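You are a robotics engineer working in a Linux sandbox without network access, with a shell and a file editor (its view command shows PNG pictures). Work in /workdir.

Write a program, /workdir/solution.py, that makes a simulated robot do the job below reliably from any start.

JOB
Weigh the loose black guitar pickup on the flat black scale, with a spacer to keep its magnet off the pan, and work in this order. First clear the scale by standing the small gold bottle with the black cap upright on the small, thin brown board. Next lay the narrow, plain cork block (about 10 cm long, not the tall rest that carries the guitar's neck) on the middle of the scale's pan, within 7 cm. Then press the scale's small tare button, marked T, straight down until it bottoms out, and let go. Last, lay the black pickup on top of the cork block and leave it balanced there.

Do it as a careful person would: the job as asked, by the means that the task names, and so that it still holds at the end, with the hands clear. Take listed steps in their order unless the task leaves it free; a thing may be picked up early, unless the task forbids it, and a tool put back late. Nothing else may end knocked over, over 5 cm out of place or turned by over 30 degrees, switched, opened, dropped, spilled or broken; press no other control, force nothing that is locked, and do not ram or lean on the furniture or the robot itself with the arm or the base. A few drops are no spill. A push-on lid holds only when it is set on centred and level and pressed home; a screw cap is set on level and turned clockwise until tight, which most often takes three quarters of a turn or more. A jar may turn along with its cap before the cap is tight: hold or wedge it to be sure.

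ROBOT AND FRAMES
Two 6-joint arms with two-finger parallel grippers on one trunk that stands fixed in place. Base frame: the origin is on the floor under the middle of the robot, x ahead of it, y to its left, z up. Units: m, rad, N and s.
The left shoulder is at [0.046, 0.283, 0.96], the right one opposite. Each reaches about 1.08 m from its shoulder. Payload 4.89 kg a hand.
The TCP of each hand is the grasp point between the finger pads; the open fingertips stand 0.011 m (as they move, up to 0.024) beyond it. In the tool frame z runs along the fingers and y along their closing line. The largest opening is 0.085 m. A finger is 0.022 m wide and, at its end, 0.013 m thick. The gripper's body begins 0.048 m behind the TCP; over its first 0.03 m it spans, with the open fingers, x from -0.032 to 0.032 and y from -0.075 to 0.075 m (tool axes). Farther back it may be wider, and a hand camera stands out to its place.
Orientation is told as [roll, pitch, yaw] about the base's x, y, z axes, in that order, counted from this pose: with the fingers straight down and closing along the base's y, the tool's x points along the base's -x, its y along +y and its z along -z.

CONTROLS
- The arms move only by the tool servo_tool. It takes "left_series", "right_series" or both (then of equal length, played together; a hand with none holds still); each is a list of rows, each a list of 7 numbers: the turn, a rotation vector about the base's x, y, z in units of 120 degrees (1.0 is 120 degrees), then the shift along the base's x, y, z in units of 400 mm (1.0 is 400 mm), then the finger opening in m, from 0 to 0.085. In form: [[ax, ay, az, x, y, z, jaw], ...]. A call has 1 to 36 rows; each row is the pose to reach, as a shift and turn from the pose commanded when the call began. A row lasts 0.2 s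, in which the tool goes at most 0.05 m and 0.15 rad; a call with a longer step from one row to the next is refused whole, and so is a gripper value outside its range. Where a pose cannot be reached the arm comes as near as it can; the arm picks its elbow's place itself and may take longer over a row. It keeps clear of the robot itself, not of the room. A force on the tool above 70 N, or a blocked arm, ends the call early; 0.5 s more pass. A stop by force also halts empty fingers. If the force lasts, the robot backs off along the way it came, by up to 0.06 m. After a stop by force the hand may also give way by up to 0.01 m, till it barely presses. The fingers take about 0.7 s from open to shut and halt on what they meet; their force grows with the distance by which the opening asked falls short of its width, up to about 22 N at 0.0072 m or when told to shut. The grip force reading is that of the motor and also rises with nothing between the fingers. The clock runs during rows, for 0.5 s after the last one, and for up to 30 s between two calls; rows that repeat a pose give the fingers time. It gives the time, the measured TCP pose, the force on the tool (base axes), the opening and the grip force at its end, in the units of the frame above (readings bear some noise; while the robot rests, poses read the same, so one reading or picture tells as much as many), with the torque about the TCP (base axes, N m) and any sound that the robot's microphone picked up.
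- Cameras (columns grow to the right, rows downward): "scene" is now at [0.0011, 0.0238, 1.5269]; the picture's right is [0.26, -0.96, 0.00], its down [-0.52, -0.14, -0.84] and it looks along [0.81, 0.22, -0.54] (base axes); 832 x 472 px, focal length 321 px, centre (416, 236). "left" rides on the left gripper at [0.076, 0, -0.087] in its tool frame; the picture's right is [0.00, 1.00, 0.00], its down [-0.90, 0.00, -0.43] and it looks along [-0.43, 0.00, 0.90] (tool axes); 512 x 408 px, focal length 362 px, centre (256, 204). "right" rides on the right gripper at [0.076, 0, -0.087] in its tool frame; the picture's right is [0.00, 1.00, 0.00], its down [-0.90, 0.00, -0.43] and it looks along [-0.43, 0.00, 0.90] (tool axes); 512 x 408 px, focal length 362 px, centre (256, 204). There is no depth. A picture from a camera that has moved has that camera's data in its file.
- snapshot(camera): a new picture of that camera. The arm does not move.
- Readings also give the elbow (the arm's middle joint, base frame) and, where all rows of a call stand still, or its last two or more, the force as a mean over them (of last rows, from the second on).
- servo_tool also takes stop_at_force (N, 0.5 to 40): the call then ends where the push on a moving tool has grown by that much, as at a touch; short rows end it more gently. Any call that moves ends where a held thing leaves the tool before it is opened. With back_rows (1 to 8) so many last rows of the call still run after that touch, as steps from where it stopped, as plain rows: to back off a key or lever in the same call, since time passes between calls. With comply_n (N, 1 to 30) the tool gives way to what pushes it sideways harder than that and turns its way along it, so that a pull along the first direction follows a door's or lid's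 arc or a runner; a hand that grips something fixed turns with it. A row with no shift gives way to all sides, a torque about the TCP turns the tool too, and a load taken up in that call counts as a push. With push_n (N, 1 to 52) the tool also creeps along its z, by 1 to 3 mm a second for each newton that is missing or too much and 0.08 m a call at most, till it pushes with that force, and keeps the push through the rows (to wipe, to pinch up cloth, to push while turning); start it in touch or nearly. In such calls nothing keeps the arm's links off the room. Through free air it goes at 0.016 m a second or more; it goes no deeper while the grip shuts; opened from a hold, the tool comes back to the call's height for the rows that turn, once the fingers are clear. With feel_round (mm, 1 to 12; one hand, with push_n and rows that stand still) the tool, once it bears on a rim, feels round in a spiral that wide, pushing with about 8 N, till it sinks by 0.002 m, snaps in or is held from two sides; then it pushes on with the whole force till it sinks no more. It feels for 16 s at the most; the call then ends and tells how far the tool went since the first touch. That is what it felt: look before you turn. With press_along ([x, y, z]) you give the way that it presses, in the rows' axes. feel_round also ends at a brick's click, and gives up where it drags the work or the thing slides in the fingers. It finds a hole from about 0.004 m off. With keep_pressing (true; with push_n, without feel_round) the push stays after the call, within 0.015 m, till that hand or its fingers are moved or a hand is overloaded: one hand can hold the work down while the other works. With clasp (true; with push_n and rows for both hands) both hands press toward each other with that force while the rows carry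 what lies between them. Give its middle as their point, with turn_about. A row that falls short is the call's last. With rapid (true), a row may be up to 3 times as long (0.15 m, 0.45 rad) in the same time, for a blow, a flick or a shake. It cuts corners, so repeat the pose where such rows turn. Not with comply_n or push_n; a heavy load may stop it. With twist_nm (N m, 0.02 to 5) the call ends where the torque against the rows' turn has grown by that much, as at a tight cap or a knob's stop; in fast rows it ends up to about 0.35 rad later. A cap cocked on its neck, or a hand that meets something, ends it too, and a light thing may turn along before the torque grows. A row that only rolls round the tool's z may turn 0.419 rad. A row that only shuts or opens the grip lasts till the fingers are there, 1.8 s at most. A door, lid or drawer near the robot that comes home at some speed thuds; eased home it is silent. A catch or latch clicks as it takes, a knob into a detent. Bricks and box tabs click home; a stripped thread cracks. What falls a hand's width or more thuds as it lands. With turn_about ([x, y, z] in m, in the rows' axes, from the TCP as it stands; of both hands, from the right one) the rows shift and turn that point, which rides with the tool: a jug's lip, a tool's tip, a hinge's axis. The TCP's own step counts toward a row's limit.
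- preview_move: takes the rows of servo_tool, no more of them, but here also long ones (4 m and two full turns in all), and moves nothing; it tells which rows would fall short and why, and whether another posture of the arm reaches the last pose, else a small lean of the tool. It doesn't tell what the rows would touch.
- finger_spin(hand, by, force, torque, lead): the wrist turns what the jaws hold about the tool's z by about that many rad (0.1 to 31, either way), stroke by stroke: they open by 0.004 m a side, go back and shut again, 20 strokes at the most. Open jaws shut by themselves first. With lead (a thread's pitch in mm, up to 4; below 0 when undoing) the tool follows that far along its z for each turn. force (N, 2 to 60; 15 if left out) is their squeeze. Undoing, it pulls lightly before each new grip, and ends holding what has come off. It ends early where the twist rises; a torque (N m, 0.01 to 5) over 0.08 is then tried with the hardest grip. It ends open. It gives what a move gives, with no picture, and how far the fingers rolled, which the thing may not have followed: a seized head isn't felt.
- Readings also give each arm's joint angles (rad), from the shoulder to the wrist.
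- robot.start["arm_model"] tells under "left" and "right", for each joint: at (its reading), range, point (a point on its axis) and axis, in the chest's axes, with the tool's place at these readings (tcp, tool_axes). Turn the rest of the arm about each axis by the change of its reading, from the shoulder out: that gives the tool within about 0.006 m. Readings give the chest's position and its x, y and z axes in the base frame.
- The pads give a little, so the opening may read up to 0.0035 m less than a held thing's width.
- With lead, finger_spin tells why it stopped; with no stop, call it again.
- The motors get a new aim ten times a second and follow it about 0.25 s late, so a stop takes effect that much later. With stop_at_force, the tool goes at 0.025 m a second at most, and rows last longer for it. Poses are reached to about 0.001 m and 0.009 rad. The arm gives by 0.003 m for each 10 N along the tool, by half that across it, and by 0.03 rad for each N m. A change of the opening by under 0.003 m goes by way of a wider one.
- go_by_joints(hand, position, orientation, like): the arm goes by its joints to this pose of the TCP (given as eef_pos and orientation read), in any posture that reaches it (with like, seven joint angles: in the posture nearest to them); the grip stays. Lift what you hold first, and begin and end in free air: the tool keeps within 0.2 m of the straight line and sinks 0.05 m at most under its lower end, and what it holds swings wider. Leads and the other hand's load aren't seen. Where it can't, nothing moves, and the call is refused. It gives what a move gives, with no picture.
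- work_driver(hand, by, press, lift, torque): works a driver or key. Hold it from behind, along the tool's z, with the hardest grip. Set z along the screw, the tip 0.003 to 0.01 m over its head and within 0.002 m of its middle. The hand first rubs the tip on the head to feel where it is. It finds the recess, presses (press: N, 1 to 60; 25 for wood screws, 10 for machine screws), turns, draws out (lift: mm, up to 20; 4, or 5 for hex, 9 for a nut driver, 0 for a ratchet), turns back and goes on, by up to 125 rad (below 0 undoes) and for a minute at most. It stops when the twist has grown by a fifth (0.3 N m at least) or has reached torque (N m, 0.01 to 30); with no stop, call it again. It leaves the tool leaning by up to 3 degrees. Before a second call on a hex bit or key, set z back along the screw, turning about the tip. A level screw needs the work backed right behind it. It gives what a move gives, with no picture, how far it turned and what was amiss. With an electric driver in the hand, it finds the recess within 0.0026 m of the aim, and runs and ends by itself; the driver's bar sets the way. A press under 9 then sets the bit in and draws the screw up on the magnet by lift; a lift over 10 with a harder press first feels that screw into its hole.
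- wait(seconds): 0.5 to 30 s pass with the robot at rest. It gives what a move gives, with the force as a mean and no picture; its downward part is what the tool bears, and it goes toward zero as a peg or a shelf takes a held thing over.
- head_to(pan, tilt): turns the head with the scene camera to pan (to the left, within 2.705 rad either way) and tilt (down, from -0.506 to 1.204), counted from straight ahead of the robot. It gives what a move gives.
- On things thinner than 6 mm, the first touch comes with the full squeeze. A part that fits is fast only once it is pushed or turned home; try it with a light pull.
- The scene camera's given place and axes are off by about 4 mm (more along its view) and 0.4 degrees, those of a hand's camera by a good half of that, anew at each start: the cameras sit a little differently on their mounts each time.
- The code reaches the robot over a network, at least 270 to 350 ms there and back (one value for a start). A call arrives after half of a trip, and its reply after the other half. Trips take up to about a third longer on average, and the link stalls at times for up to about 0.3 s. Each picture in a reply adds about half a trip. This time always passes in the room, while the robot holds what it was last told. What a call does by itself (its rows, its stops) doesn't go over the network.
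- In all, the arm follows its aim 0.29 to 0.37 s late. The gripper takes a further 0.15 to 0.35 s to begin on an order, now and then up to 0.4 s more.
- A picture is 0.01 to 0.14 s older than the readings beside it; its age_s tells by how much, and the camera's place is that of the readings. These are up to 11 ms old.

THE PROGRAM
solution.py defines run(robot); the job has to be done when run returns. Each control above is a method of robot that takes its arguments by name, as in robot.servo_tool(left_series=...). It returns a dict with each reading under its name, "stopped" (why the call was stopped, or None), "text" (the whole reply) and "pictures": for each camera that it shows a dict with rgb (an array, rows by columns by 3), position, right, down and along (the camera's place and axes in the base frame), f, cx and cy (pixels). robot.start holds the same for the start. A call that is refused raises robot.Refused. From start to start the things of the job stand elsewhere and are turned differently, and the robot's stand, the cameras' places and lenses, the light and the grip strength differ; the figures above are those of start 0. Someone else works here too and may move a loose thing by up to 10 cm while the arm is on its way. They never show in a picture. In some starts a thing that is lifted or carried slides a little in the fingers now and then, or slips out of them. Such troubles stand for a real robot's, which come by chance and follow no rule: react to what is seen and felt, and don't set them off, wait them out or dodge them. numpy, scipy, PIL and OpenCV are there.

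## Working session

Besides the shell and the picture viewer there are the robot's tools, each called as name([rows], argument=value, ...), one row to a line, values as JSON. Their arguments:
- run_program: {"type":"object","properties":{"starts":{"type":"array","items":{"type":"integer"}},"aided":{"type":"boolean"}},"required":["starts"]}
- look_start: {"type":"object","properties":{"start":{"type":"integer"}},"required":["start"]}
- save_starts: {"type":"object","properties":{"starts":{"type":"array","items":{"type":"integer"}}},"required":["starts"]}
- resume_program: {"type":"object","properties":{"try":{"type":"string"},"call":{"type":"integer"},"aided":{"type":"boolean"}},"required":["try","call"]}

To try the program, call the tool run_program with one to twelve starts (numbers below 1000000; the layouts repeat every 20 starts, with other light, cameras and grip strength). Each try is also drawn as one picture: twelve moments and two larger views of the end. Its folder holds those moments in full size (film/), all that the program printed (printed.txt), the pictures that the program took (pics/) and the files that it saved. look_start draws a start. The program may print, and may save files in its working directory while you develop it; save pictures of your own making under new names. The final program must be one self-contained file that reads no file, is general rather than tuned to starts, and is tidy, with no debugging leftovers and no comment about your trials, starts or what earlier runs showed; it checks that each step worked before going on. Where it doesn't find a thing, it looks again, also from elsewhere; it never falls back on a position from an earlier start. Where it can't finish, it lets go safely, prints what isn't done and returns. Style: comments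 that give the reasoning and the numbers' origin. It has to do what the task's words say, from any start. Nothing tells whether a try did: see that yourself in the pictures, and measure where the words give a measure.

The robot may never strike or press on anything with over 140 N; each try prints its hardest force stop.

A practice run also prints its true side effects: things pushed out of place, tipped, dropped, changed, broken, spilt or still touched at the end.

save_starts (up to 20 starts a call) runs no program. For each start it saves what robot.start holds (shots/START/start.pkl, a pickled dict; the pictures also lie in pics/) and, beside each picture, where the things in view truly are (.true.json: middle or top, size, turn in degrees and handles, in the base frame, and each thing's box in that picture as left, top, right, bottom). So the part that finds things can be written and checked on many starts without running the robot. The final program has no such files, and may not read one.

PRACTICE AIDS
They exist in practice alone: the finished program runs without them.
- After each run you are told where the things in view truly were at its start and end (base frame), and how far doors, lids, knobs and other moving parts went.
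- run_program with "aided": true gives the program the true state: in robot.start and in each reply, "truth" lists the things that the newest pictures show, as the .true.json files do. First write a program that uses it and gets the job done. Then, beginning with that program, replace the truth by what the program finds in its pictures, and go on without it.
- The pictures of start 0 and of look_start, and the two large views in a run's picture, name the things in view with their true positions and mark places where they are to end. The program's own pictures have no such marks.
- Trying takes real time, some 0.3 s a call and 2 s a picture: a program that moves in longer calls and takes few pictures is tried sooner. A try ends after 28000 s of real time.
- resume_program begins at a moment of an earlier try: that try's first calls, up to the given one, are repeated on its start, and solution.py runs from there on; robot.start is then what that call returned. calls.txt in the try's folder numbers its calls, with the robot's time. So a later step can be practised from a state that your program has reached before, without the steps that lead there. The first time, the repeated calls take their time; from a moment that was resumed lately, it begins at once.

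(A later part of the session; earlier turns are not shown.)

View /workdir/dev/m1.png

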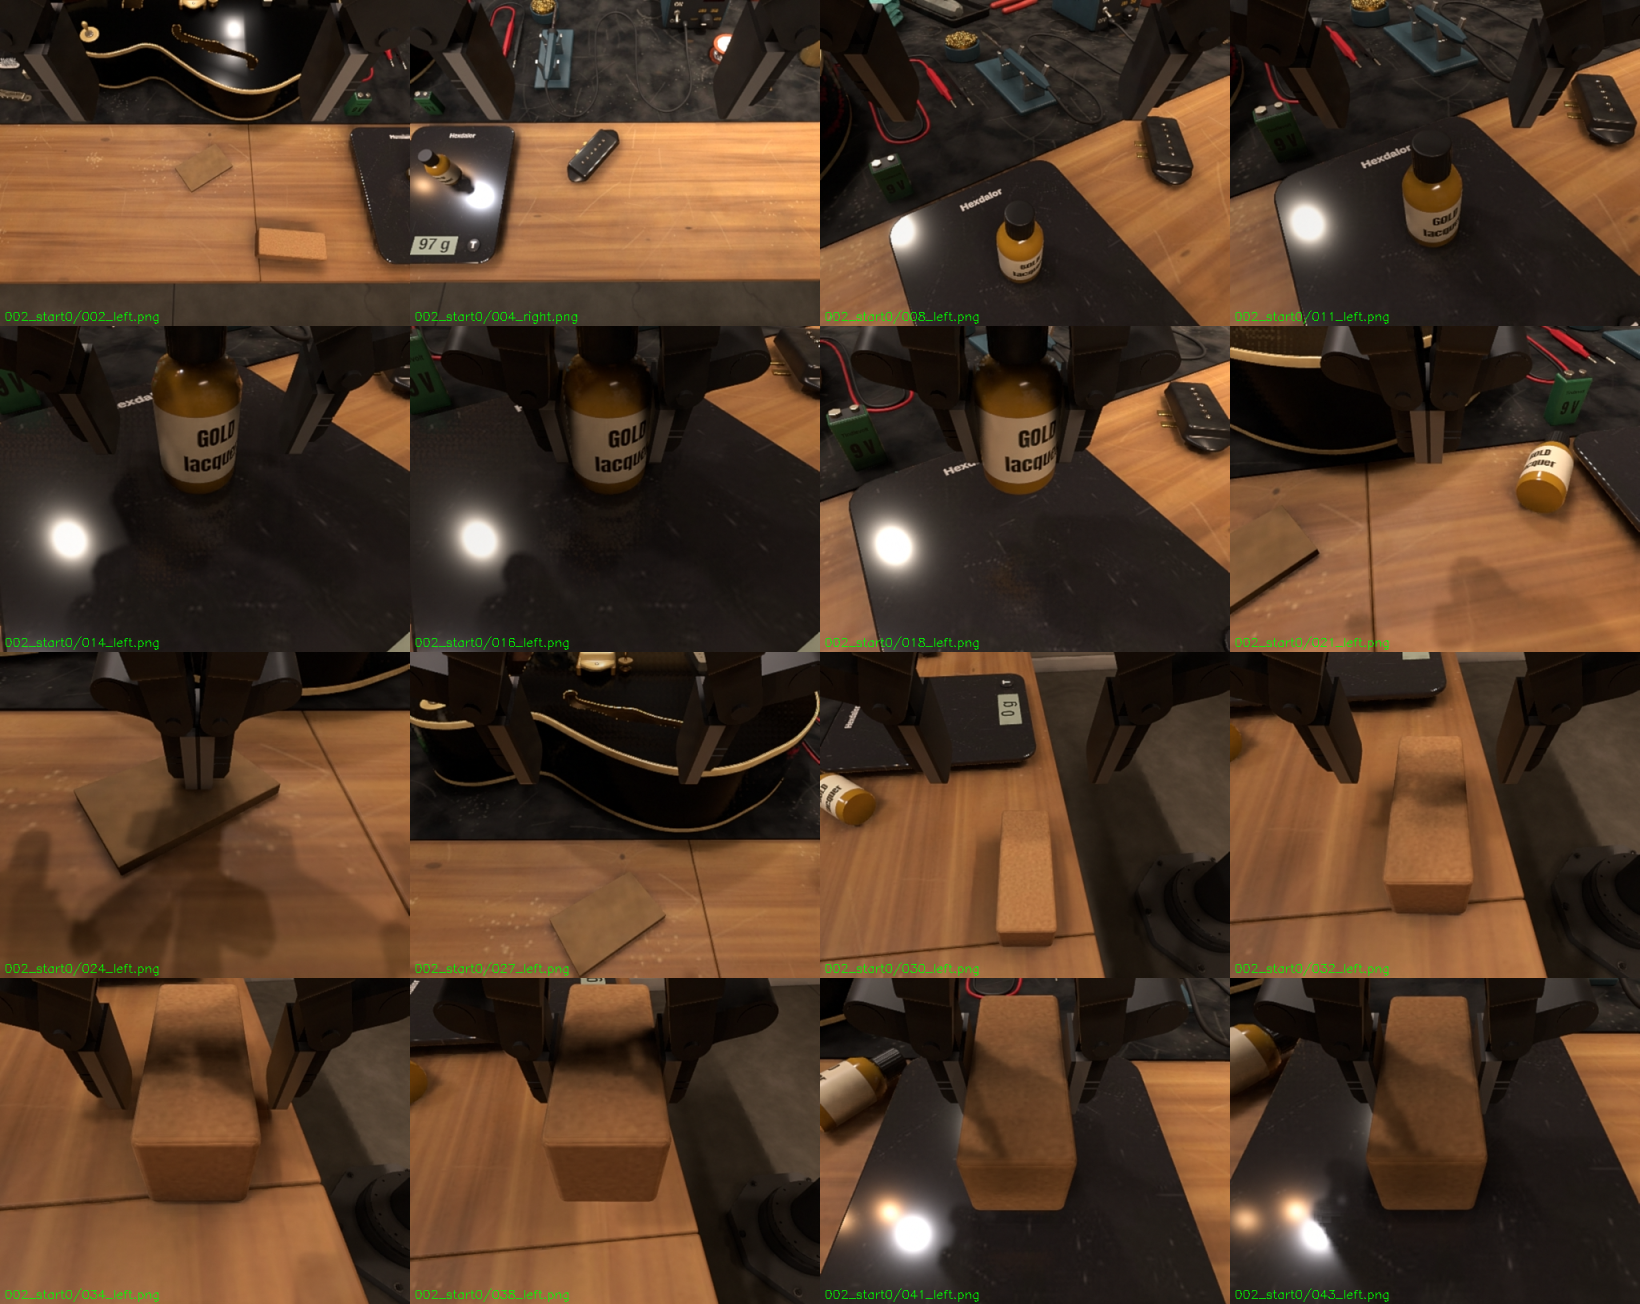

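View /workdir/dev/m2.png

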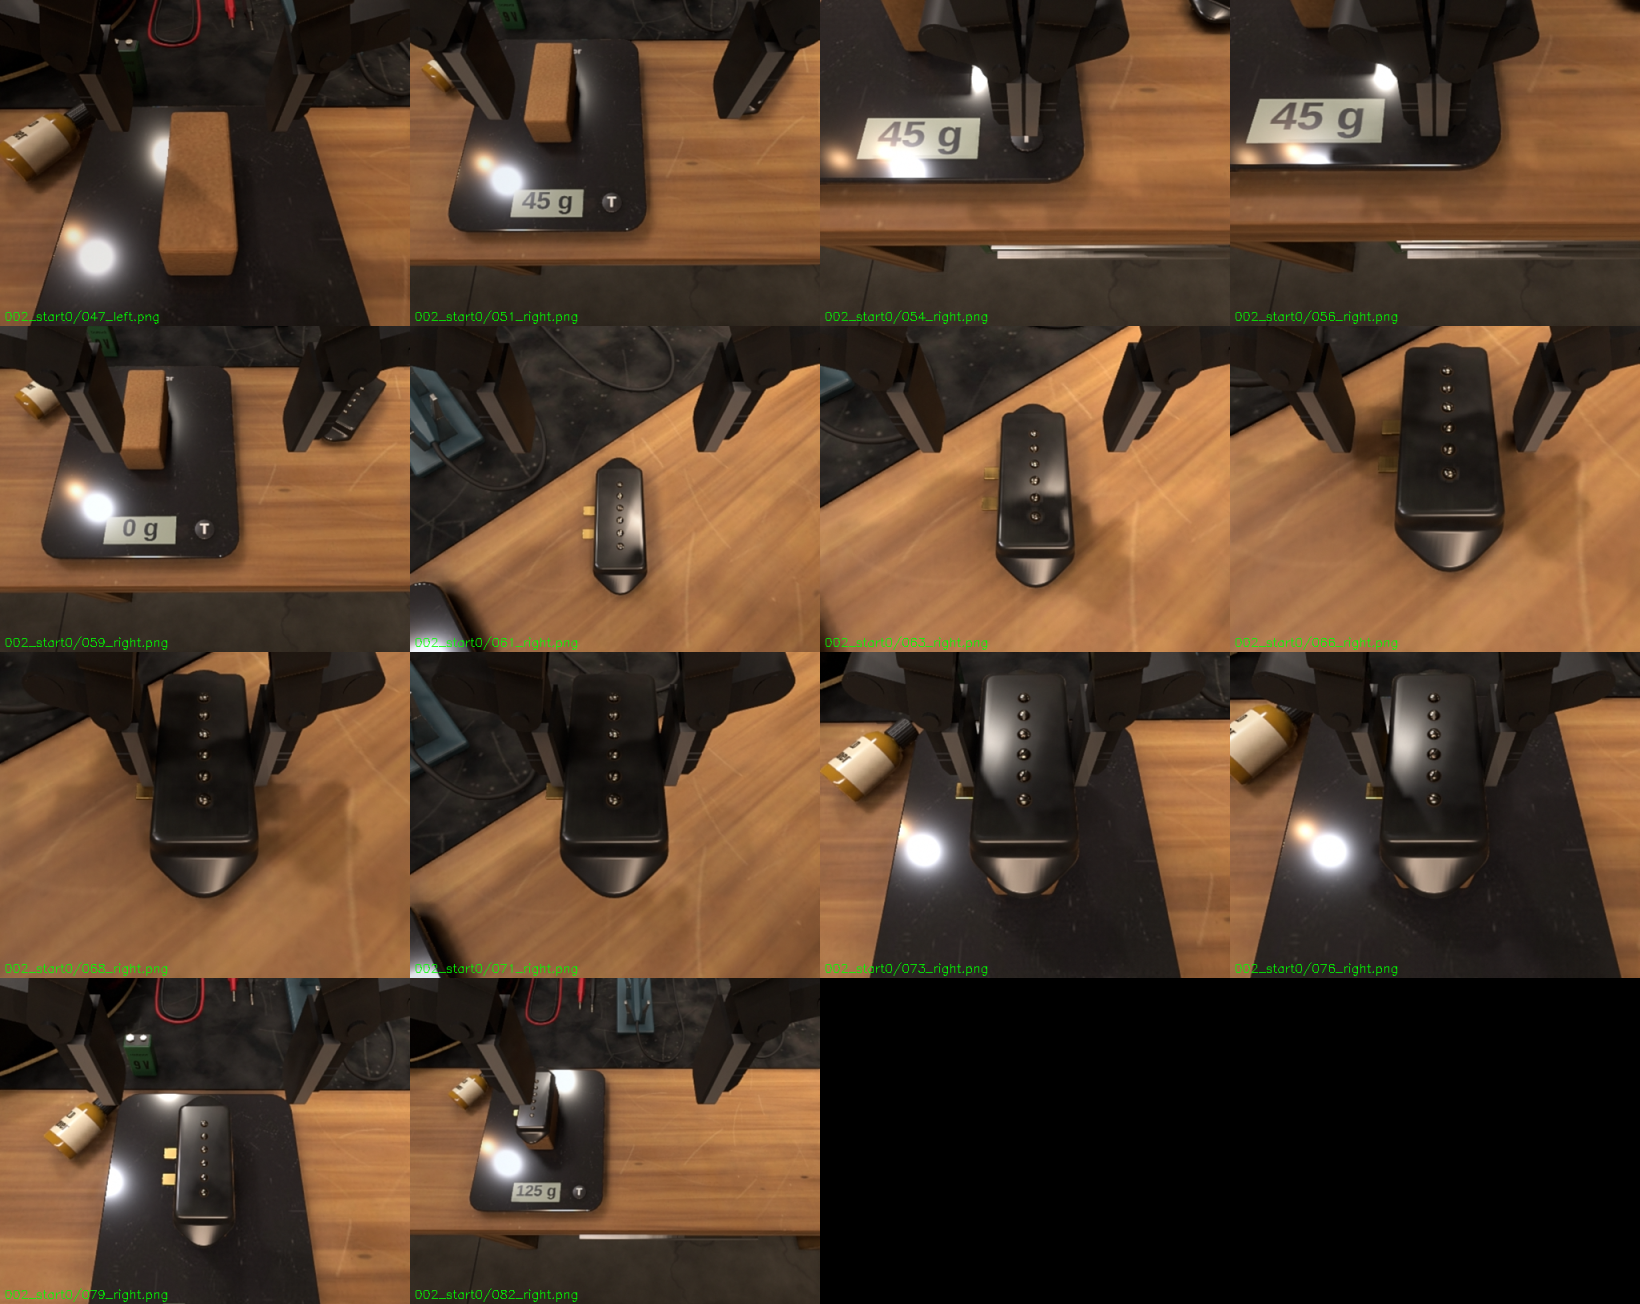

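```bash
cd /workdir; cat > dev/common.py <<'EOF'
import json,pickle,glob,cv2,numpy as np
def load(png):
    d=json.load(open(png[:-4]+'.json'))
    for k in ('position','right','down','along'): d[k]=np.array(d[k])
    d['rgb']=cv2.imread(png)[:,:,::-1].copy(); return d
def project(p,X):
    D=np.asarray(X)-p['position']; z=D@p['along']
    return np.stack([p['cx']+p['f']*(D@p['right'])/z-.5,p['cy']+p['f']*(D@p['down'])/z-.5],-1)
def rect(p,z,x0,x1,y0,y1,res=.001):
    xs=np.arange(x1,x0,-res);ys=np.arange(y1,y0,-res)
    X=np.stack(np.broadcast_arrays(xs[:,None],ys[None],z),-1)
    uv=project(p,X).astype(np.float32)
    return cv2.remap(p['rgb'],uv[...,0],uv[...,1],cv2.INTER_CUBIC)
EOF
python3 -c "
import sys; sys.path.insert(0,'dev')
from common import *
P='runs/002_start0/pics/'
a=rect(load(P+'002_left.png'),.86,.55,1.15,-.15,.75)
b=rect(load(P+'004_right.png'),.86,.55,1.15,-.65,.15)
im=np.hstack([a,b])[:,:,::-1].copy()
for x in np.arange(.6,1.15,.05): cv2.putText(im,'%.2f'%x,(0,int((1.15-x)*1000)),0,.4,(0,255,0)); cv2.line(im,(0,int((1.15-x)*1000)),(40,int((1.15-x)*1000)),(0,255,0))
c=rect(load(P+'061_right.png'),.88,.74,.90,-.29,-.13,.0004)
d=rect(load(P+'059_right.png'),.878,.63,.89,-.1,.1,.00065)
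e=rect(load(P+'061_right.png'),.862,.74,.90,-.29,-.13,.0004)
f=cv2.resize(load(P+'014_left.png')['rgb'][::-1,::-1][:400,100:400],None,fx=1,fy=1)
row=np.hstack([c[:400],e[:400],d[:400],f])[:,:,::-1]
row=np.pad(row,((0,0),(0,im.shape[1]-row.shape[1]),(0,0)))
cv2.imwrite('dev/m1.png',np.vstack([im,row]))
"

```

```text
(no output)
```

View /workdir/dev/m1.png

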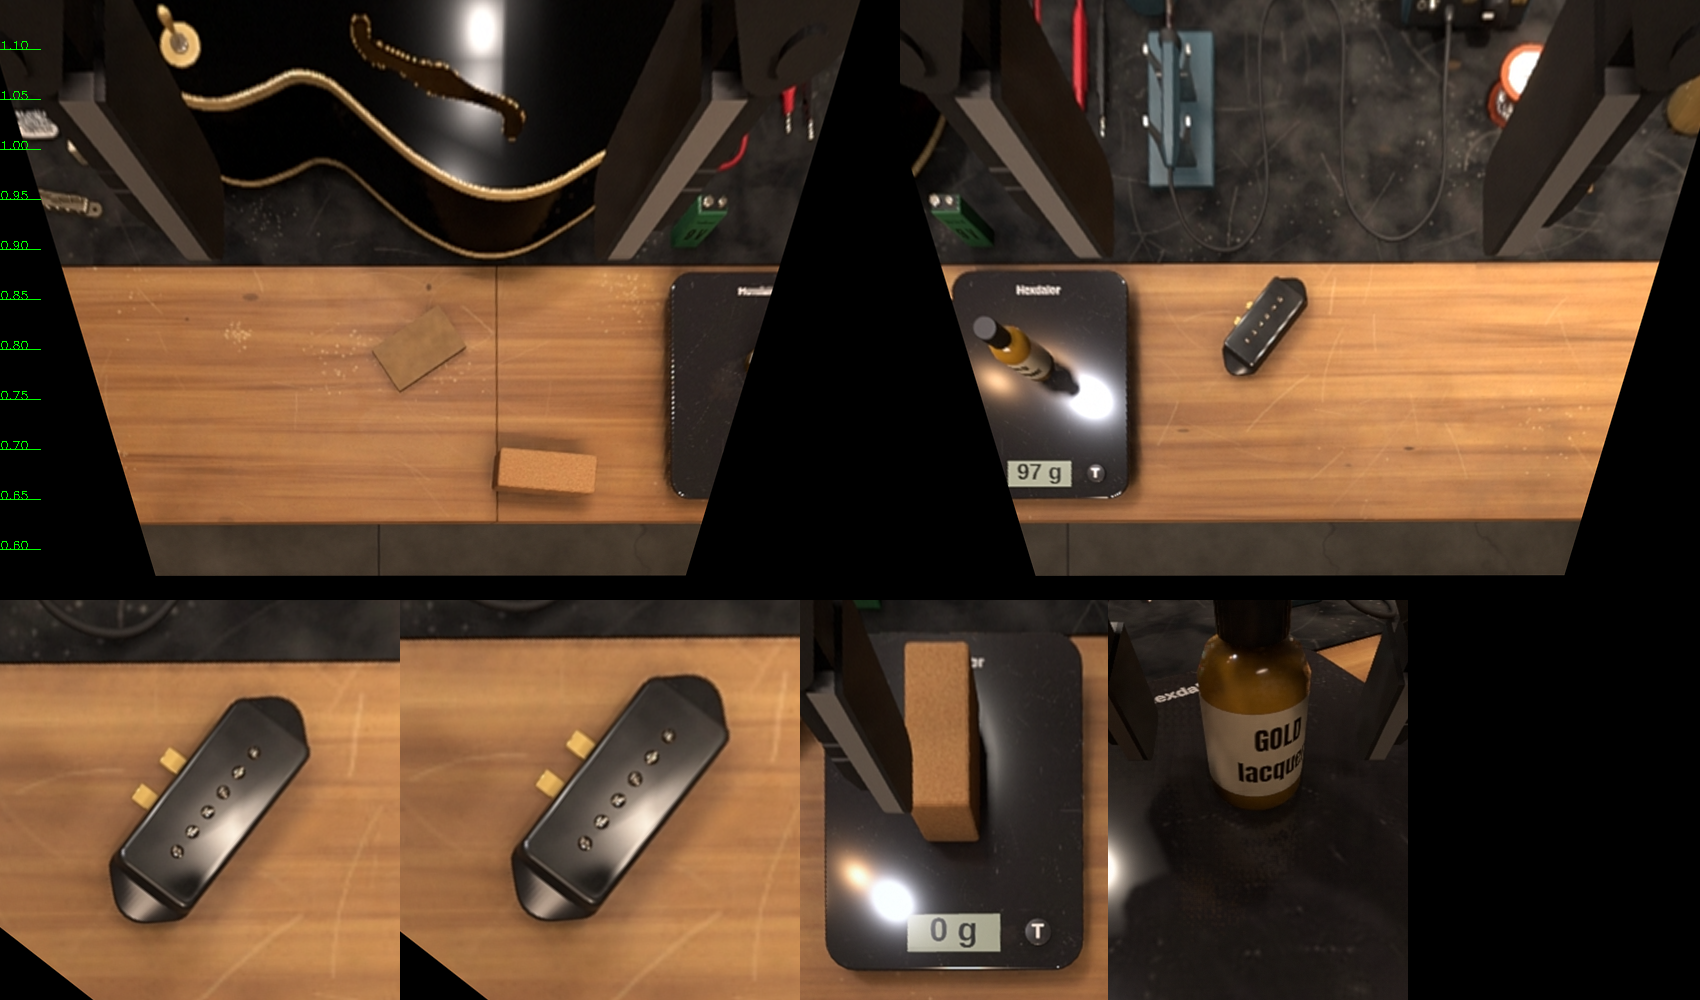

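```bash
cd /workdir; cat > dev/p0_head.py <<'EOF'
"""Weigh a guitar pickup on a cork spacer."""
import itertools
from dataclasses import dataclass

import cv2
import numpy as np
from scipy.spatial.transform import Rotation

BENCH = 0.860
PAN = BENCH + 0.018
SIZE = {"scale": (0.220, 0.170, 0.018), "board": (0.091, 0.071, 0.006), "cork": (0.090, 0.036, 0.038),
        "pickup": (0.115, 0.040, 0.020), "bottle": (0.032, 0.032, 0.072)}
PAN_MIDDLE = np.array([0.018, 0.0, 0.009])
BUTTON = np.array([-0.086, -0.055, 0.012])
UP = np.array([0.0, 0.0, 1.0])
deg = np.radians


class GiveUp(Exception):
    pass


def wrap(angle, period=2 * np.pi):
    return (angle + period / 2) % period - period / 2


def yawed(angle):
    c, s = np.cos(angle), np.sin(angle)
    return np.array([[c, -s, 0], [s, c, 0], [0, 0, 1.0]])


def pitched(angle):
    c, s = np.cos(angle), np.sin(angle)
    return np.array([[c, 0, s], [0, 1.0, 0], [-s, 0, c]])


@dataclass
class Thing:
    kind: str
    centre: np.ndarray
    axes: np.ndarray
    score: float = 0.0

    @property
    def size(self):
        return np.array(SIZE[self.kind])

    @property
    def tilt(self):
        return np.arccos(np.clip(self.axes[2, 2], -1, 1))

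    @property
    def lying(self):
        return self.kind == "bottle" and self.tilt > deg(45)

    @property
    def yaw(self):
        axis = self.axes[:, 2 if self.lying else 0]
        return np.arctan2(axis[1], axis[0])

    @property
    def top(self):
        return self.centre[2] + np.abs(self.axes[2]) @ self.size / 2

    @property
    def foot(self):
        return 2 * self.centre[2] - self.top

    def at(self, local):
        return self.centre + np.asarray(local) @ self.axes.T

    def column(self):
        half = np.abs(yawed(-self.yaw) @ self.axes) @ self.size / 2
        return self.centre[:2], self.yaw, half[:2], self.top


def resting(kind, xy, yaw, on):
    return Thing(kind, np.array([xy[0], xy[1], on + SIZE[kind][2] / 2]), yawed(yaw))
EOF
cat > dev/p2_motion.py <<'EOF'


# ---------------------------------------------------------------- arms

OPEN = 0.085


def pose(point, heading, lean=0.0):
    return np.array([point[0], point[1], point[2], heading, lean])


def raised(q, by):
    return q + [0, 0, by, 0, 0]


def tool_axes(q):
    return yawed(q[3]) @ pitched(-q[4]) @ np.diag([-1.0, 1.0, -1.0])


def tip_reach(opening):
    return 0.024 - 0.013 * (opening / OPEN) ** 3


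def box_points(low, high, spacing=0.015):
    ticks = [np.linspace(a, b, int(np.ceil((b - a) / spacing)) + 1) for a, b in zip(low, high)]
    points = np.array(list(itertools.product(*ticks)))
    return points[(np.isclose(points, low) | np.isclose(points, high)).any(axis=1)]


def hand_points(opening):
    inner, tip = opening / 2, tip_reach(opening)
    finger = np.vstack([box_points((-0.011, inner, tip - 0.030), (0.011, inner + 0.013, tip)),
                        box_points((-0.015, inner, -0.048), (0.015, inner + 0.033, tip - 0.040))])
    return np.vstack([finger, finger * [1, -1, 1],
                      box_points((-0.032, -0.05, -0.078), (0.032, 0.05, -0.048), 0.02),
                      box_points((-0.045, -0.045, -0.19), (0.045, 0.045, -0.09), 0.045),
                      box_points((-0.06, -0.06, -0.30), (0.06, 0.06, -0.19), 0.06),
                      box_points((0.04, -0.022, -0.11), (0.096, 0.022, -0.068), 0.022)])


def gaps(points, column):
    middle, yaw, half, top = column
    local = np.abs((points[..., :2] - middle) @ yawed(yaw)[:2, :2]) - half
    return np.linalg.norm(np.maximum(local, 0), axis=-1) + np.minimum(local.max(axis=-1), 0), points[..., 2] - top


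def clearance(points, columns):
    return min(np.maximum(*gaps(points, c)).min() for c in columns)


class Arm:
    def __init__(self, robot, side):
        self.robot, self.side, self.state = robot, side, robot.start
        self.opening = min(OPEN, robot.start[side + "_width"])
        model = robot.start["arm_model"][side]
        points, axes = np.array(model["point"]), np.array(model["axis"])
        self.shoulder = points[0] + robot.start["chest position"]
        self.offset = (points[6] - points[0]) @ axes[1]
        self.hand_length = np.linalg.norm(points[5] - model["tcp"] - axes[5] * ((points[5] - model["tcp"]) @ axes[5]))
        self.wrist_link = abs((points[6] - points[5]) @ axes[5])

    def read(self, name):
        return self.state[self.side + "_" + name]

    @property
    def axes(self):
        return Rotation.from_euler("xyz", self.read("orientation")).as_matrix() @ np.diag([-1.0, 1.0, -1.0])

    @property
    def q(self):
        axes = self.axes
        heading = np.arctan2(-axes[0, 1], axes[1, 1])
        lean = np.arctan2(axes[:, 2] @ yawed(heading)[:, 0], -axes[2, 2])
        return self.unwound(pose(self.read("eef_pos"), heading, lean))

    def posture(self, q):
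        axes = tool_axes(q)
        wrist = q[:3] - self.hand_length * axes[:, 2] - self.shoulder
        pan = np.arctan2(wrist[1], wrist[0]) - np.arcsin(self.offset / np.hypot(*wrist[:2]))
        normal = yawed(pan)[:, 1]
        link = np.cross(axes[:, 2], normal)
        link /= np.linalg.norm(link)
        stretch = np.linalg.norm(wrist - self.wrist_link * link - self.offset * normal)
        return pan, stretch, np.arctan2(link @ axes[:, 1], -link @ axes[:, 0])

    def unwound(self, q):
        pan = self.posture(q)[0]
        return pose(q, pan + wrap(q[3] - pan), q[4])

    def reaches(self, q):
        _, stretch, roll = self.posture(q)
        return stretch < 0.800 and abs(roll) < deg(165)

    def drawn_in(self, q):
        q = q.copy()
        while self.posture(q)[1] > 0.795:
            q[:2] -= 0.005 * yawed(self.posture(q)[0])[:2, 0]
        return q

    def series(self, path, step):
        start, axes, rows = self.q, self.axes, []
        for q in path:
            turn = Rotation.from_matrix(tool_axes(q) @ axes.T).as_rotvec()
            rows.append([*(turn / deg(120)), *((q[:3] - start[:3]) / 0.4), self.opening])
        return rows

    def go(self, *goals, step=0.04, touch=None):
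        path = sampled([self.q, *goals], step)
        path.append(path[-1])
        while path:
            count = 1
            while count < min(len(path), 36) and np.abs(path[count][3:] - self.q[3:]).sum() < 2.8:
                count += 1
            rows, path = self.series(path[:count], step), path[count:]
            extra = {} if touch is None else {"stop_at_force": touch}
            self.state = self.robot.servo_tool(**{self.side + "_series": rows}, **extra)
            if self.state["stopped"]:
                return False
        return True

    def fingers(self, opening):
        self.opening = float(np.clip(opening, 0, OPEN))
        self.state = self.robot.servo_tool(**{self.side + "_series": [[0] * 6 + [self.opening]] * 2})
        return self.read("width")

    def picture(self):
        picture = self.robot.snapshot(camera=self.side)["pictures"][self.side]
        return picture


def sampled(corners, step):
    corners = np.array(corners)
    legs = np.diff(corners, axis=0)
    turn_step = min(0.13, 5 * step)
    cost = np.maximum(np.linalg.norm(legs[:, :3], axis=1) / step, np.linalg.norm(legs[:, 3:], axis=1) / turn_step)
    along = np.concatenate([[0], np.cumsum(cost + 1e-6)])
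    ticks = np.linspace(0, along[-1], int(np.ceil(along[-1])) + 1)[1:]
    return list(np.column_stack([np.interp(ticks, along, column) for column in corners.T]))
EOF
cat > dev/aided_job.py <<'EOF'

import json
NAMES={'gold touch-up bottle':'bottle','fibreboard offcut':'board','cork block':'cork','black spare pickup':'pickup','parts scale pan':'scale'}
class Spy:
    """wraps the robot, logs truth"""
    def __init__(s,robot):
        s.r=robot; s.start=robot.start; s.Refused=robot.Refused; s.T={}; s.raw={}; s.log=open('truth.jsonl','w'); s.phase=''; s.note(robot.start); s.t=0
    def note(s,r):
        tr=r.get('truth') or []
        if isinstance(tr,dict): tr=tr['things']
        for t in tr: s.raw[t['name']]=t
        for t in tr:
            k=NAMES.get(t['name'])
            if not k: continue
            c=np.array(t.get('centre',t.get('top'))); R=yawed(deg(t['yaw']))
            if k=='scale': R=yawed(deg(t['yaw']+90)); c=c-R@PAN_MIDDLE
            if k=='pickup': c=c+R@[0,0.005,0]
            if k=='bottle':
                cap=[x for x in tr if x['name'].endswith('cap')]
                if cap: a=np.array(cap[0]['centre'])-c
                elif t['tilt']>45: a=-yawed(deg(t['yaw']-90))[:,0]*-1
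                else: a=UP
                a=a/np.linalg.norm(a)
                if t['tilt']<4: a=UP
                R=yawed(np.arctan2(a[1],a[0]))@pitched(np.arccos(a[2])); c=c+.005*a
            o=s.T.get(k)
            if o is not None and (np.linalg.norm(o.centre-c)>.003): print('      truth',k,np.round(c,3),t.get('yaw'),t.get('tilt'))
            s.T[k]=Thing(k,c,R)
        return tr
    def servo_tool(s,**kw):
        r=s.r.servo_tool(**kw); s.t=r['t']
        for h in ('left','right'):
            if h+'_series' in kw:
                heard=[l for l in r['text'].split('\n') if 'heard' in l or 'short' in l]
                print('  ',s.phase,h,r['t'],len(kw[h+'_series']),r[h+'_eef_pos'],r[h+'_orientation'],'F',r[h+'_force'],'w',r[h+'_width'],(r['stopped'] or '')[:70],heard or '')
        s.note(r); return r
    def snapshot(s,camera):
        r=s.r.snapshot(camera=camera); tr=s.note(r)
        s.log.write(json.dumps(dict(phase=s.phase,camera=camera,position=[float(v) for v in r['pictures'][camera]['position']],truth=tr))+'\n'); s.log.flush()
        return r

GRIP_WIDTH={'bottle':.032,'cork':.036,'pickup':.0407}
class Job:
    def __init__(s,robot):
        s.r=robot; s.arms={h:Arm(robot,h) for h in ('left','right')}; s.T=robot.T
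    def columns(s,*without):
        sc=s.T['scale']
        cols=[t.column() for k,t in s.T.items() if k not in without]
        cols.append((sc.at([.125+.015+.5,0,0])[:2],sc.yaw,np.array([.5,2]),BENCH+.10))
        return cols
    def look(s,arm,phase):
        s.r.phase=phase; return arm.picture()
    def transit(s,arm,q):
        q=arm.unwound(q); h=max(1.02,min(q[2],arm.q[2]))
        a,b=arm.q,q.copy(); a[2]=max(a[2],h); b[2]=max(b[2],h)
        mid=[arm.drawn_in(x) for x in sampled([arm.q,a,b],.04)]
        arm.go(*mid,q)
    def park(s,arm):
        arm.opening=OPEN
        q=pose((.5,.5 if arm.side=='left' else -.5,1.15),0)
        if np.linalg.norm(arm.q[:3]-q[:3])>.02: s.transit(arm,q)
    def use(s,arm):
        s.park(s.arms['left' if arm.side=='right' else 'right'])
    def grasps(s,t):
        if t.kind=='bottle' and not t.lying:
            for h in range(-180,180,15):
                for l in (0,10,20,30): yield pose(t.at([0,0,-.003]),deg(h),deg(l)),deg(l)
        elif t.lying:
            for phi in (40,45,50,55):
                p=t.at([0,0,-.003])+[0,0,0]; p[2]=t.foot+.004+.023*np.cos(deg(phi))+.011*np.sin(deg(phi))
                yield pose(p,t.yaw,-deg(phi)),deg(90-phi)
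                yield pose(p,t.yaw+np.pi,deg(phi)),deg(phi-90)
        else:
            for f in (0,np.pi):
                for l in (-20,-10,0,10,20):
                    p=t.centre.copy(); p[2]=t.foot+.004+.0226*np.cos(deg(l))+.011*abs(np.sin(deg(l)))
                    yield pose(p,t.yaw+f,deg(l)),deg(l)
    def plan(s,t,goal,headings):
        best=None; cols=s.columns(t.kind); w=GRIP_WIDTH[t.kind]
        for arm in s.arms.values():
            for q,lean in s.grasps(t):
                q=arm.unwound(q)
                if not(arm.reaches(q) and arm.reaches(raised(q,.06))): continue
                opts=[]
                for play in (.03,.02,.012):
                    P=q[:3]+hand_points(w+play)@tool_axes(q).T
                    c=min(clearance(P,cols),P[:,2].min()-t.foot+.012)
                    opts.append((min(c,.012)+play/2,c,play))
                val,c,play=max(opts)
                if c<0.002: continue
                held=(t.centre-q[:3])@tool_axes(q)
                H=hand_points(w+.02)
                for h in headings:
                    e=pose(goal,h,lean); e[:3]-=tool_axes(e)@held; e=arm.unwound(e)
                    if not(arm.reaches(e) and arm.reaches(raised(e,.06))): continue
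                    cost=-val*100+abs(q[4])*.5+abs(e[3]-q[3])*.1+.15*abs(arm.posture(q)[2])+.15*abs(arm.posture(e)[2])+5*max(0,arm.posture(e)[1]-.76)+5*max(0,arm.posture(q)[1]-.76)
                    if best and cost-1.2>best[0]: continue
                    P=e[:3]+H@tool_axes(e).T
                    c2=min(clearance(P,cols),P[:,2].min()-BENCH+.006)
                    if c2<.002: continue
                    cost-=100*min(c2,.012)
                    if not best or cost<best[0]: best=(cost,arm,q,e,w+play)
        return best and best[1:]
    def carry_path(s,arm,t,q,e):
        own=(t.at(box_points(-t.size/2,t.size/2))-q[:3])@tool_axes(q)
        pts=np.vstack([own,hand_points(GRIP_WIDTH[t.kind])]); cols=s.columns(t.kind)
        path=np.array([q]+sampled([q,e],.01)); need=[]
        for x in path:
            P=x[:3]+pts@tool_axes(x).T; n=BENCH-P[:,2].min()
            for c in cols:
                a,b=gaps(P,c)
                if (a<.012).any(): n=max(n,-b[a<.012].min())
            need.append(x[2]+n+.02)
        need=np.array(need); i=np.arange(len(need))
        path[:,2]=(need[None]-.006*np.abs(i[:,None]-i)).max(axis=1)
        return list(path)
    def transfer(s,kind,goal,headings):
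        for attempt in range(6):
            t=s.T[kind]; pl=s.plan(t,goal(),headings())
            if not pl: print('no plan'); return False
            arm,q,e,op=pl; print(kind,'plan',arm.side,np.round(q,3),np.round(e,3),op)
            s.use(arm); arm.opening=OPEN; s.r.phase='to '+kind
            s.transit(arm,arm.drawn_in(raised(q,.14))); s.look(arm,kind+' hover')
            if np.linalg.norm(s.T[kind].centre-t.centre)>.004: continue
            arm.opening=op
            arm.go(raised(q,t.top-q[2]+.04)); s.look(arm,kind+' pre')
            if np.linalg.norm(s.T[kind].centre-t.centre)>.004: continue
            ok=arm.go(q,step=.01,touch=4); s.look(arm,kind+' at')
            if not ok or np.linalg.norm(s.T[kind].centre-t.centre)>.004: arm.go(raised(q,.06)); continue
            w=arm.fingers(0)
            if abs(w-GRIP_WIDTH[kind])>.005: arm.fingers(op); arm.go(raised(q,.06)); continue
            s.r.phase=kind+' carry'
            g=goal(); ok=arm.go(*s.carry_path(arm,t,q,e),step=.016); s.look(arm,kind+' over')
            if ok and np.linalg.norm(goal()-g)>.004:
                e2=e.copy(); e2[:3]+=goal()-g
                t2=Thing(kind,e[:3]+tool_axes(e)@tool_axes(q).T@(t.centre-q[:3]),tool_axes(e)@tool_axes(q).T@t.axes)
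                ok=arm.go(*s.carry_path(arm,t2,e,e2),step=.016); s.look(arm,kind+' over'); e=e2
            if ok: arm.go(raised(e,-.008),step=.006,touch=3)
            if arm.read('width')<GRIP_WIDTH[kind]-.008:
                print('DROPPED',kind); arm.go(arm.drawn_in(raised(arm.q,.08))); arm.opening=OPEN
                s.transit(arm,arm.drawn_in(pose((arm.q[0]-.02,arm.q[1],1.08),0))); s.look(arm,kind+' dropped'); continue
            s.r.phase=kind+' release'
            arm.fingers(w+.006); arm.opening=w+.024; arm.fingers(arm.opening)
            arm.go(raised(arm.q,.06),step=.02); arm.opening=OPEN
            s.transit(arm,arm.drawn_in(pose((e[0]-.02,e[1],1.06),arm.posture(e)[0]))); s.look(arm,kind+' after')
            d=s.T[kind].centre-goal(); print(kind,'placed',np.round(d,3))
            if np.linalg.norm(d)<.015: return True
    def run(s):
        L,R=s.arms['left'],s.arms['right']
        L.go(pose((.70,.36,1.2),0)); s.look(L,'survey')
        R.go(pose((.70,-.32,1.2),0)); s.look(R,'survey')
        R.go(pose((.68,-.06,1.16),0)); s.look(R,'survey')
        all_=lambda:deg(np.arange(-180,180,15))
        s.transfer('bottle',lambda:s.T['board'].centre+[0,0,.039],all_)
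        s.transfer('cork',lambda:s.T['scale'].at(PAN_MIDDLE)+[0,0,.019],lambda:deg([0,180,-30,-45]))
        s.use(R); b=s.T['scale'].at(BUTTON); R.opening=OPEN; s.r.phase='tare'
        s.transit(R,pose(b+[0,.03,.15],0)); s.look(R,'tare before')
        R.opening=0; R.go(pose(b+[0,0,.036],0)); R.go(pose(b+[0,0,.012],0),step=.002,touch=10)
        print(s.r.raw['parts scale tare button'])
        R.go(pose(b+[0,0,.05],0)); R.opening=OPEN; R.go(pose(b+[0,.03,.15],0)); s.look(R,'tare after')
        s.transfer('pickup',lambda:s.T['cork'].centre+[0,0,.029],lambda:[s.T['cork'].yaw,s.T['cork'].yaw+np.pi])
        s.park(R); s.park(L)
def run(robot):
    Job(Spy(robot)).run()
EOF
cat dev/p0_head.py dev/p2_motion.py dev/aided_job.py > solution.py
python3 - <<'EOF'
import pickle,types,numpy as np,time,json
import solution as S
st=pickle.load(open('shots/0/start.pkl','rb'))
rb=types.SimpleNamespace(start=st)
for h in ('left','right'):
    a=S.Arm(rb,h); print(a.shoulder,a.offset,a.hand_length,a.wrist_link,a.q,a.posture(a.q),st[h+'_joint angles'])
    q4=st[h+'_joint angles'][3]; print(np.sqrt(.425**2+.392**2+2*.425*.392*np.cos(q4)))
print(len(S.hand_points(.06)))
for s in range(20):
    st=pickle.load(open(f'shots/{s}/start.pkl','rb')); st['truth']=json.load(open(f'shots/{s}/pics/000_scene.true.json'))['things']+json.load(open(f'shots/{s}/pics/000_left.true.json'))['things']+json.load(open(f'shots/{s}/pics/000_right.true.json'))['things']
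    j=S.Job(S.Spy(types.SimpleNamespace(start=st,Refused=None))); t0=time.time()
    out=[]
    g=j.T['board'].centre+[0,0,.039]
    out.append(j.plan(j.T['bottle'],g,S.deg(np.arange(-180,180,15)))); j.T['bottle'].centre=g
    g=j.T['scale'].at(S.PAN_MIDDLE)+[0,0,.019]
    out.append(j.plan(j.T['cork'],g,S.deg([0,180,-30,-45]))); j.T['cork']=S.Thing('cork',g,S.yawed(out[-1][2][3]))
    out.append(j.plan(j.T['pickup'],g+[0,0,.029],[j.T['cork'].yaw,j.T['cork'].yaw+np.pi]))
    print(s,round(time.time()-t0,1),[o and (o[0].side,np.degrees(o[1][3:]).round().tolist(),np.degrees(o[2][3]).round().item(),round(o[3],3)) for o in out])
EOF
rm -f truth.jsonl
```

```text
[0.0601 0.42   0.9599] -0.13398556999999997 0.24209002327588963 0.09992518000000004 [0.5066 0.24   1.1898 0.     0.    ] (np.float64(-0.10116707436299865), np.float64(0.5951132005684493), np.float64(-0.10116707436299865)) [0.101, -0.063, 0.0, 1.511, 1.449, 1.571, 0.101]
0.5951481032074832
[ 0.0601 -0.42    0.9599] 0.13395916 0.24200000021646234 0.09996440000000004 [ 4.54500000e-01 -1.34800000e-01  1.22120000e+00  5.55111512e-17
  0.00000000e+00] (np.float64(0.3472464043911177), np.float64(0.6234574877386789), np.float64(0.34724640439111765)) [0.347, -0.038, 0.0, 1.407, 1.37, 1.571, 0.347]
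0.6233957172861884
276
0 3.2 [('left', [-15.0, 0.0], 0.0, 0.062), ('left', [-95.0, 0.0], -30.0, 0.066), ('right', [-38.0, 0.0], -30.0, 0.071)]
1 4.2 [('left', [-15.0, 0.0], 15.0, 0.062), ('left', [-96.0, 0.0], -30.0, 0.066), ('right', [31.0, 0.0], -30.0, 0.071)]
2 3.1 [('left', [-15.0, 10.0], 15.0, 0.062), ('left', [-86.0, 10.0], -30.0, 0.066), ('right', [29.0, 0.0], -30.0, 0.071)]
3 4.2 [('left', [-15.0, 0.0], -0.0, 0.062), ('right', [12.0, 0.0], 0.0, 0.066), ('right', [84.0, 0.0], 0.0, 0.071)]
4 3.8 [('left', [-15.0, 0.0], 15.0, 0.062), ('left', [60.0, 0.0], 0.0, 0.066), ('right', [24.0, 0.0], -0.0, 0.071)]
5 4.8 [('left', [-15.0, 0.0], -0.0, 0.062), ('left', [-19.0, 0.0], -30.0, 0.066), ('right', [-28.0, 0.0], -30.0, 0.071)]Traceback (most recent call last):
  File "<stdin>", line 16, in <module>
TypeError: 'NoneType' object is not subscriptable
```

```bash
cd /workdir; python3 - <<'EOF'
s=open('dev/aided_job.py').read()
s=s.replace("""        cols.append((sc.at([.125+.015+.5,0,0])[:2],sc.yaw,np.array([.5,2]),BENCH+.10))
""","""        for x,y0,y1,h in ((.128,.2,.31,.085),(.15,.16,.345,.085),(.19,-1,1,.1),(.14,.05,.08,.052)):
            cols.append((sc.at([x+.3,(y0+y1)/2,0])[:2],sc.yaw,np.array([.3,(y1-y0)/2]),BENCH+h))
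""")
s=s.replace("lambda:deg([0,180,-30,-45])","lambda:deg([0,180])")
open('dev/aided_job.py','w').write(s)
EOF
cat dev/p0_head.py dev/p2_motion.py dev/aided_job.py > solution.py
python3 - <<'EOF'
import pickle,types,numpy as np,time,json
import solution as S
for s in range(20):
    st=pickle.load(open(f'shots/{s}/start.pkl','rb')); st['truth']=json.load(open(f'shots/{s}/pics/000_scene.true.json'))['things']+json.load(open(f'shots/{s}/pics/000_left.true.json'))['things']+json.load(open(f'shots/{s}/pics/000_right.true.json'))['things']
    j=S.Job(S.Spy(types.SimpleNamespace(start=st,Refused=None))); t0=time.time()
    out=[]
    g=j.T['board'].centre+[0,0,.039]
    out.append(j.plan(j.T['bottle'],g,S.deg(np.arange(-180,180,15)))); j.T['bottle'].centre=g
    g=j.T['scale'].at(S.PAN_MIDDLE)+[0,0,.019]
    out.append(j.plan(j.T['cork'],g,S.deg([0,180]))); j.T['cork']=S.Thing('cork',g,S.yawed(0))
    out.append(j.plan(j.T['pickup'],g+[0,0,.029],[j.T['cork'].yaw,j.T['cork'].yaw+np.pi]))
    print(s,round(time.time()-t0,1),[o and (o[0].side,np.degrees(o[1][3:]).round().tolist(),np.degrees(o[2][3]).round().item(),round(o[3],3)) for o in out])
EOF
rm -f truth.jsonl
```

```text
0 3.8 [('left', [-15.0, 0.0], 0.0, 0.062), ('right', [85.0, 10.0], 0.0, 0.066), ('right', [-38.0, 0.0], -0.0, 0.071)]
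1 3.9 [('left', [-15.0, 0.0], 15.0, 0.062), ('left', [84.0, 0.0], 0.0, 0.066), ('right', [31.0, 0.0], -0.0, 0.071)]
2 2.4 [('left', [-15.0, 10.0], 15.0, 0.062), ('right', [94.0, 10.0], 0.0, 0.066), ('right', [29.0, 0.0], 0.0, 0.071)]
3 4.7 [('left', [-15.0, 0.0], -0.0, 0.062), ('right', [12.0, 0.0], 0.0, 0.066), ('right', [84.0, 0.0], 0.0, 0.071)]
4 3.6 [('left', [-15.0, 0.0], 15.0, 0.062), ('left', [60.0, 0.0], 0.0, 0.066), ('right', [24.0, 0.0], -0.0, 0.071)]
5 4.8 [('left', [-15.0, 0.0], -0.0, 0.062), ('left', [-19.0, 0.0], 0.0, 0.066), ('right', [-28.0, 0.0], 0.0, 0.071)]
6 3.4 [('left', [-15.0, 10.0], 15.0, 0.062), ('right', [62.0, 20.0], 0.0, 0.066), ('right', [-37.0, 0.0], -0.0, 0.071)]
7 4.4 [('left', [-15.0, 0.0], 0.0, 0.062), ('left', [-59.0, 0.0], 0.0, 0.066), ('right', [3.0, 0.0], 0.0, 0.071)]
8 4.5 [('left', [-15.0, 0.0], -0.0, 0.062), ('left', [-1.0, 0.0], 0.0, 0.066), ('right', [57.0, 0.0], 0.0, 0.071)]
9 3.7 [('right', [15.0, 10.0], 30.0, 0.062), ('right', [-37.0, 0.0], 0.0, 0.066), ('right', [-80.0, 0.0], 0.0, 0.071)]
10 2.5 [('left', [-15.0, 10.0], 15.0, 0.062), ('right', [-1.0, 10.0], -0.0, 0.066), ('right', [-11.0, 0.0], -0.0, 0.071)]
11 4.7 [('left', [-15.0, 0.0], 15.0, 0.062), ('left', [-57.0, 0.0], -0.0, 0.066), ('right', [-57.0, 0.0], -0.0, 0.071)]
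12 4.0 [('left', [-15.0, 0.0], 15.0, 0.062), ('left', [83.0, 0.0], -0.0, 0.066), ('right', [6.0, 0.0], 0.0, 0.071)]
13 4.4 [('left', [-15.0, 0.0], -0.0, 0.062), None, ('right', [19.0, 0.0], 0.0, 0.071)]
14 2.7 [('left', [-15.0, 10.0], 0.0, 0.062), ('left', [-13.0, 10.0], -0.0, 0.066), ('right', [-0.0, 0.0], 0.0, 0.071)]
15 5.4 [('left', [-15.0, 0.0], 0.0, 0.062), ('right', [92.0, 0.0], 0.0, 0.066), ('right', [45.0, 0.0], 0.0, 0.071)]
16 4.9 [('left', [-15.0, 0.0], -0.0, 0.062), ('left', [-68.0, 0.0], 0.0, 0.066), ('right', [-95.0, 0.0], 0.0, 0.071)]
17 5.5 [('left', [-15.0, 0.0], 15.0, 0.062), ('left', [-39.0, 0.0], 0.0, 0.066), ('right', [68.0, 0.0], 0.0, 0.071)]
18 4.5 [('left', [-15.0, 0.0], 0.0, 0.062), ('left', [25.0, 0.0], 0.0, 0.066), ('right', [73.0, 0.0], 0.0, 0.071)]
19 4.4 [('left', [-15.0, 0.0], 15.0, 0.062), ('left', [-44.0, 0.0], 0.0, 0.066), ('right', [7.0, 0.0], 0.0, 0.071)]
```

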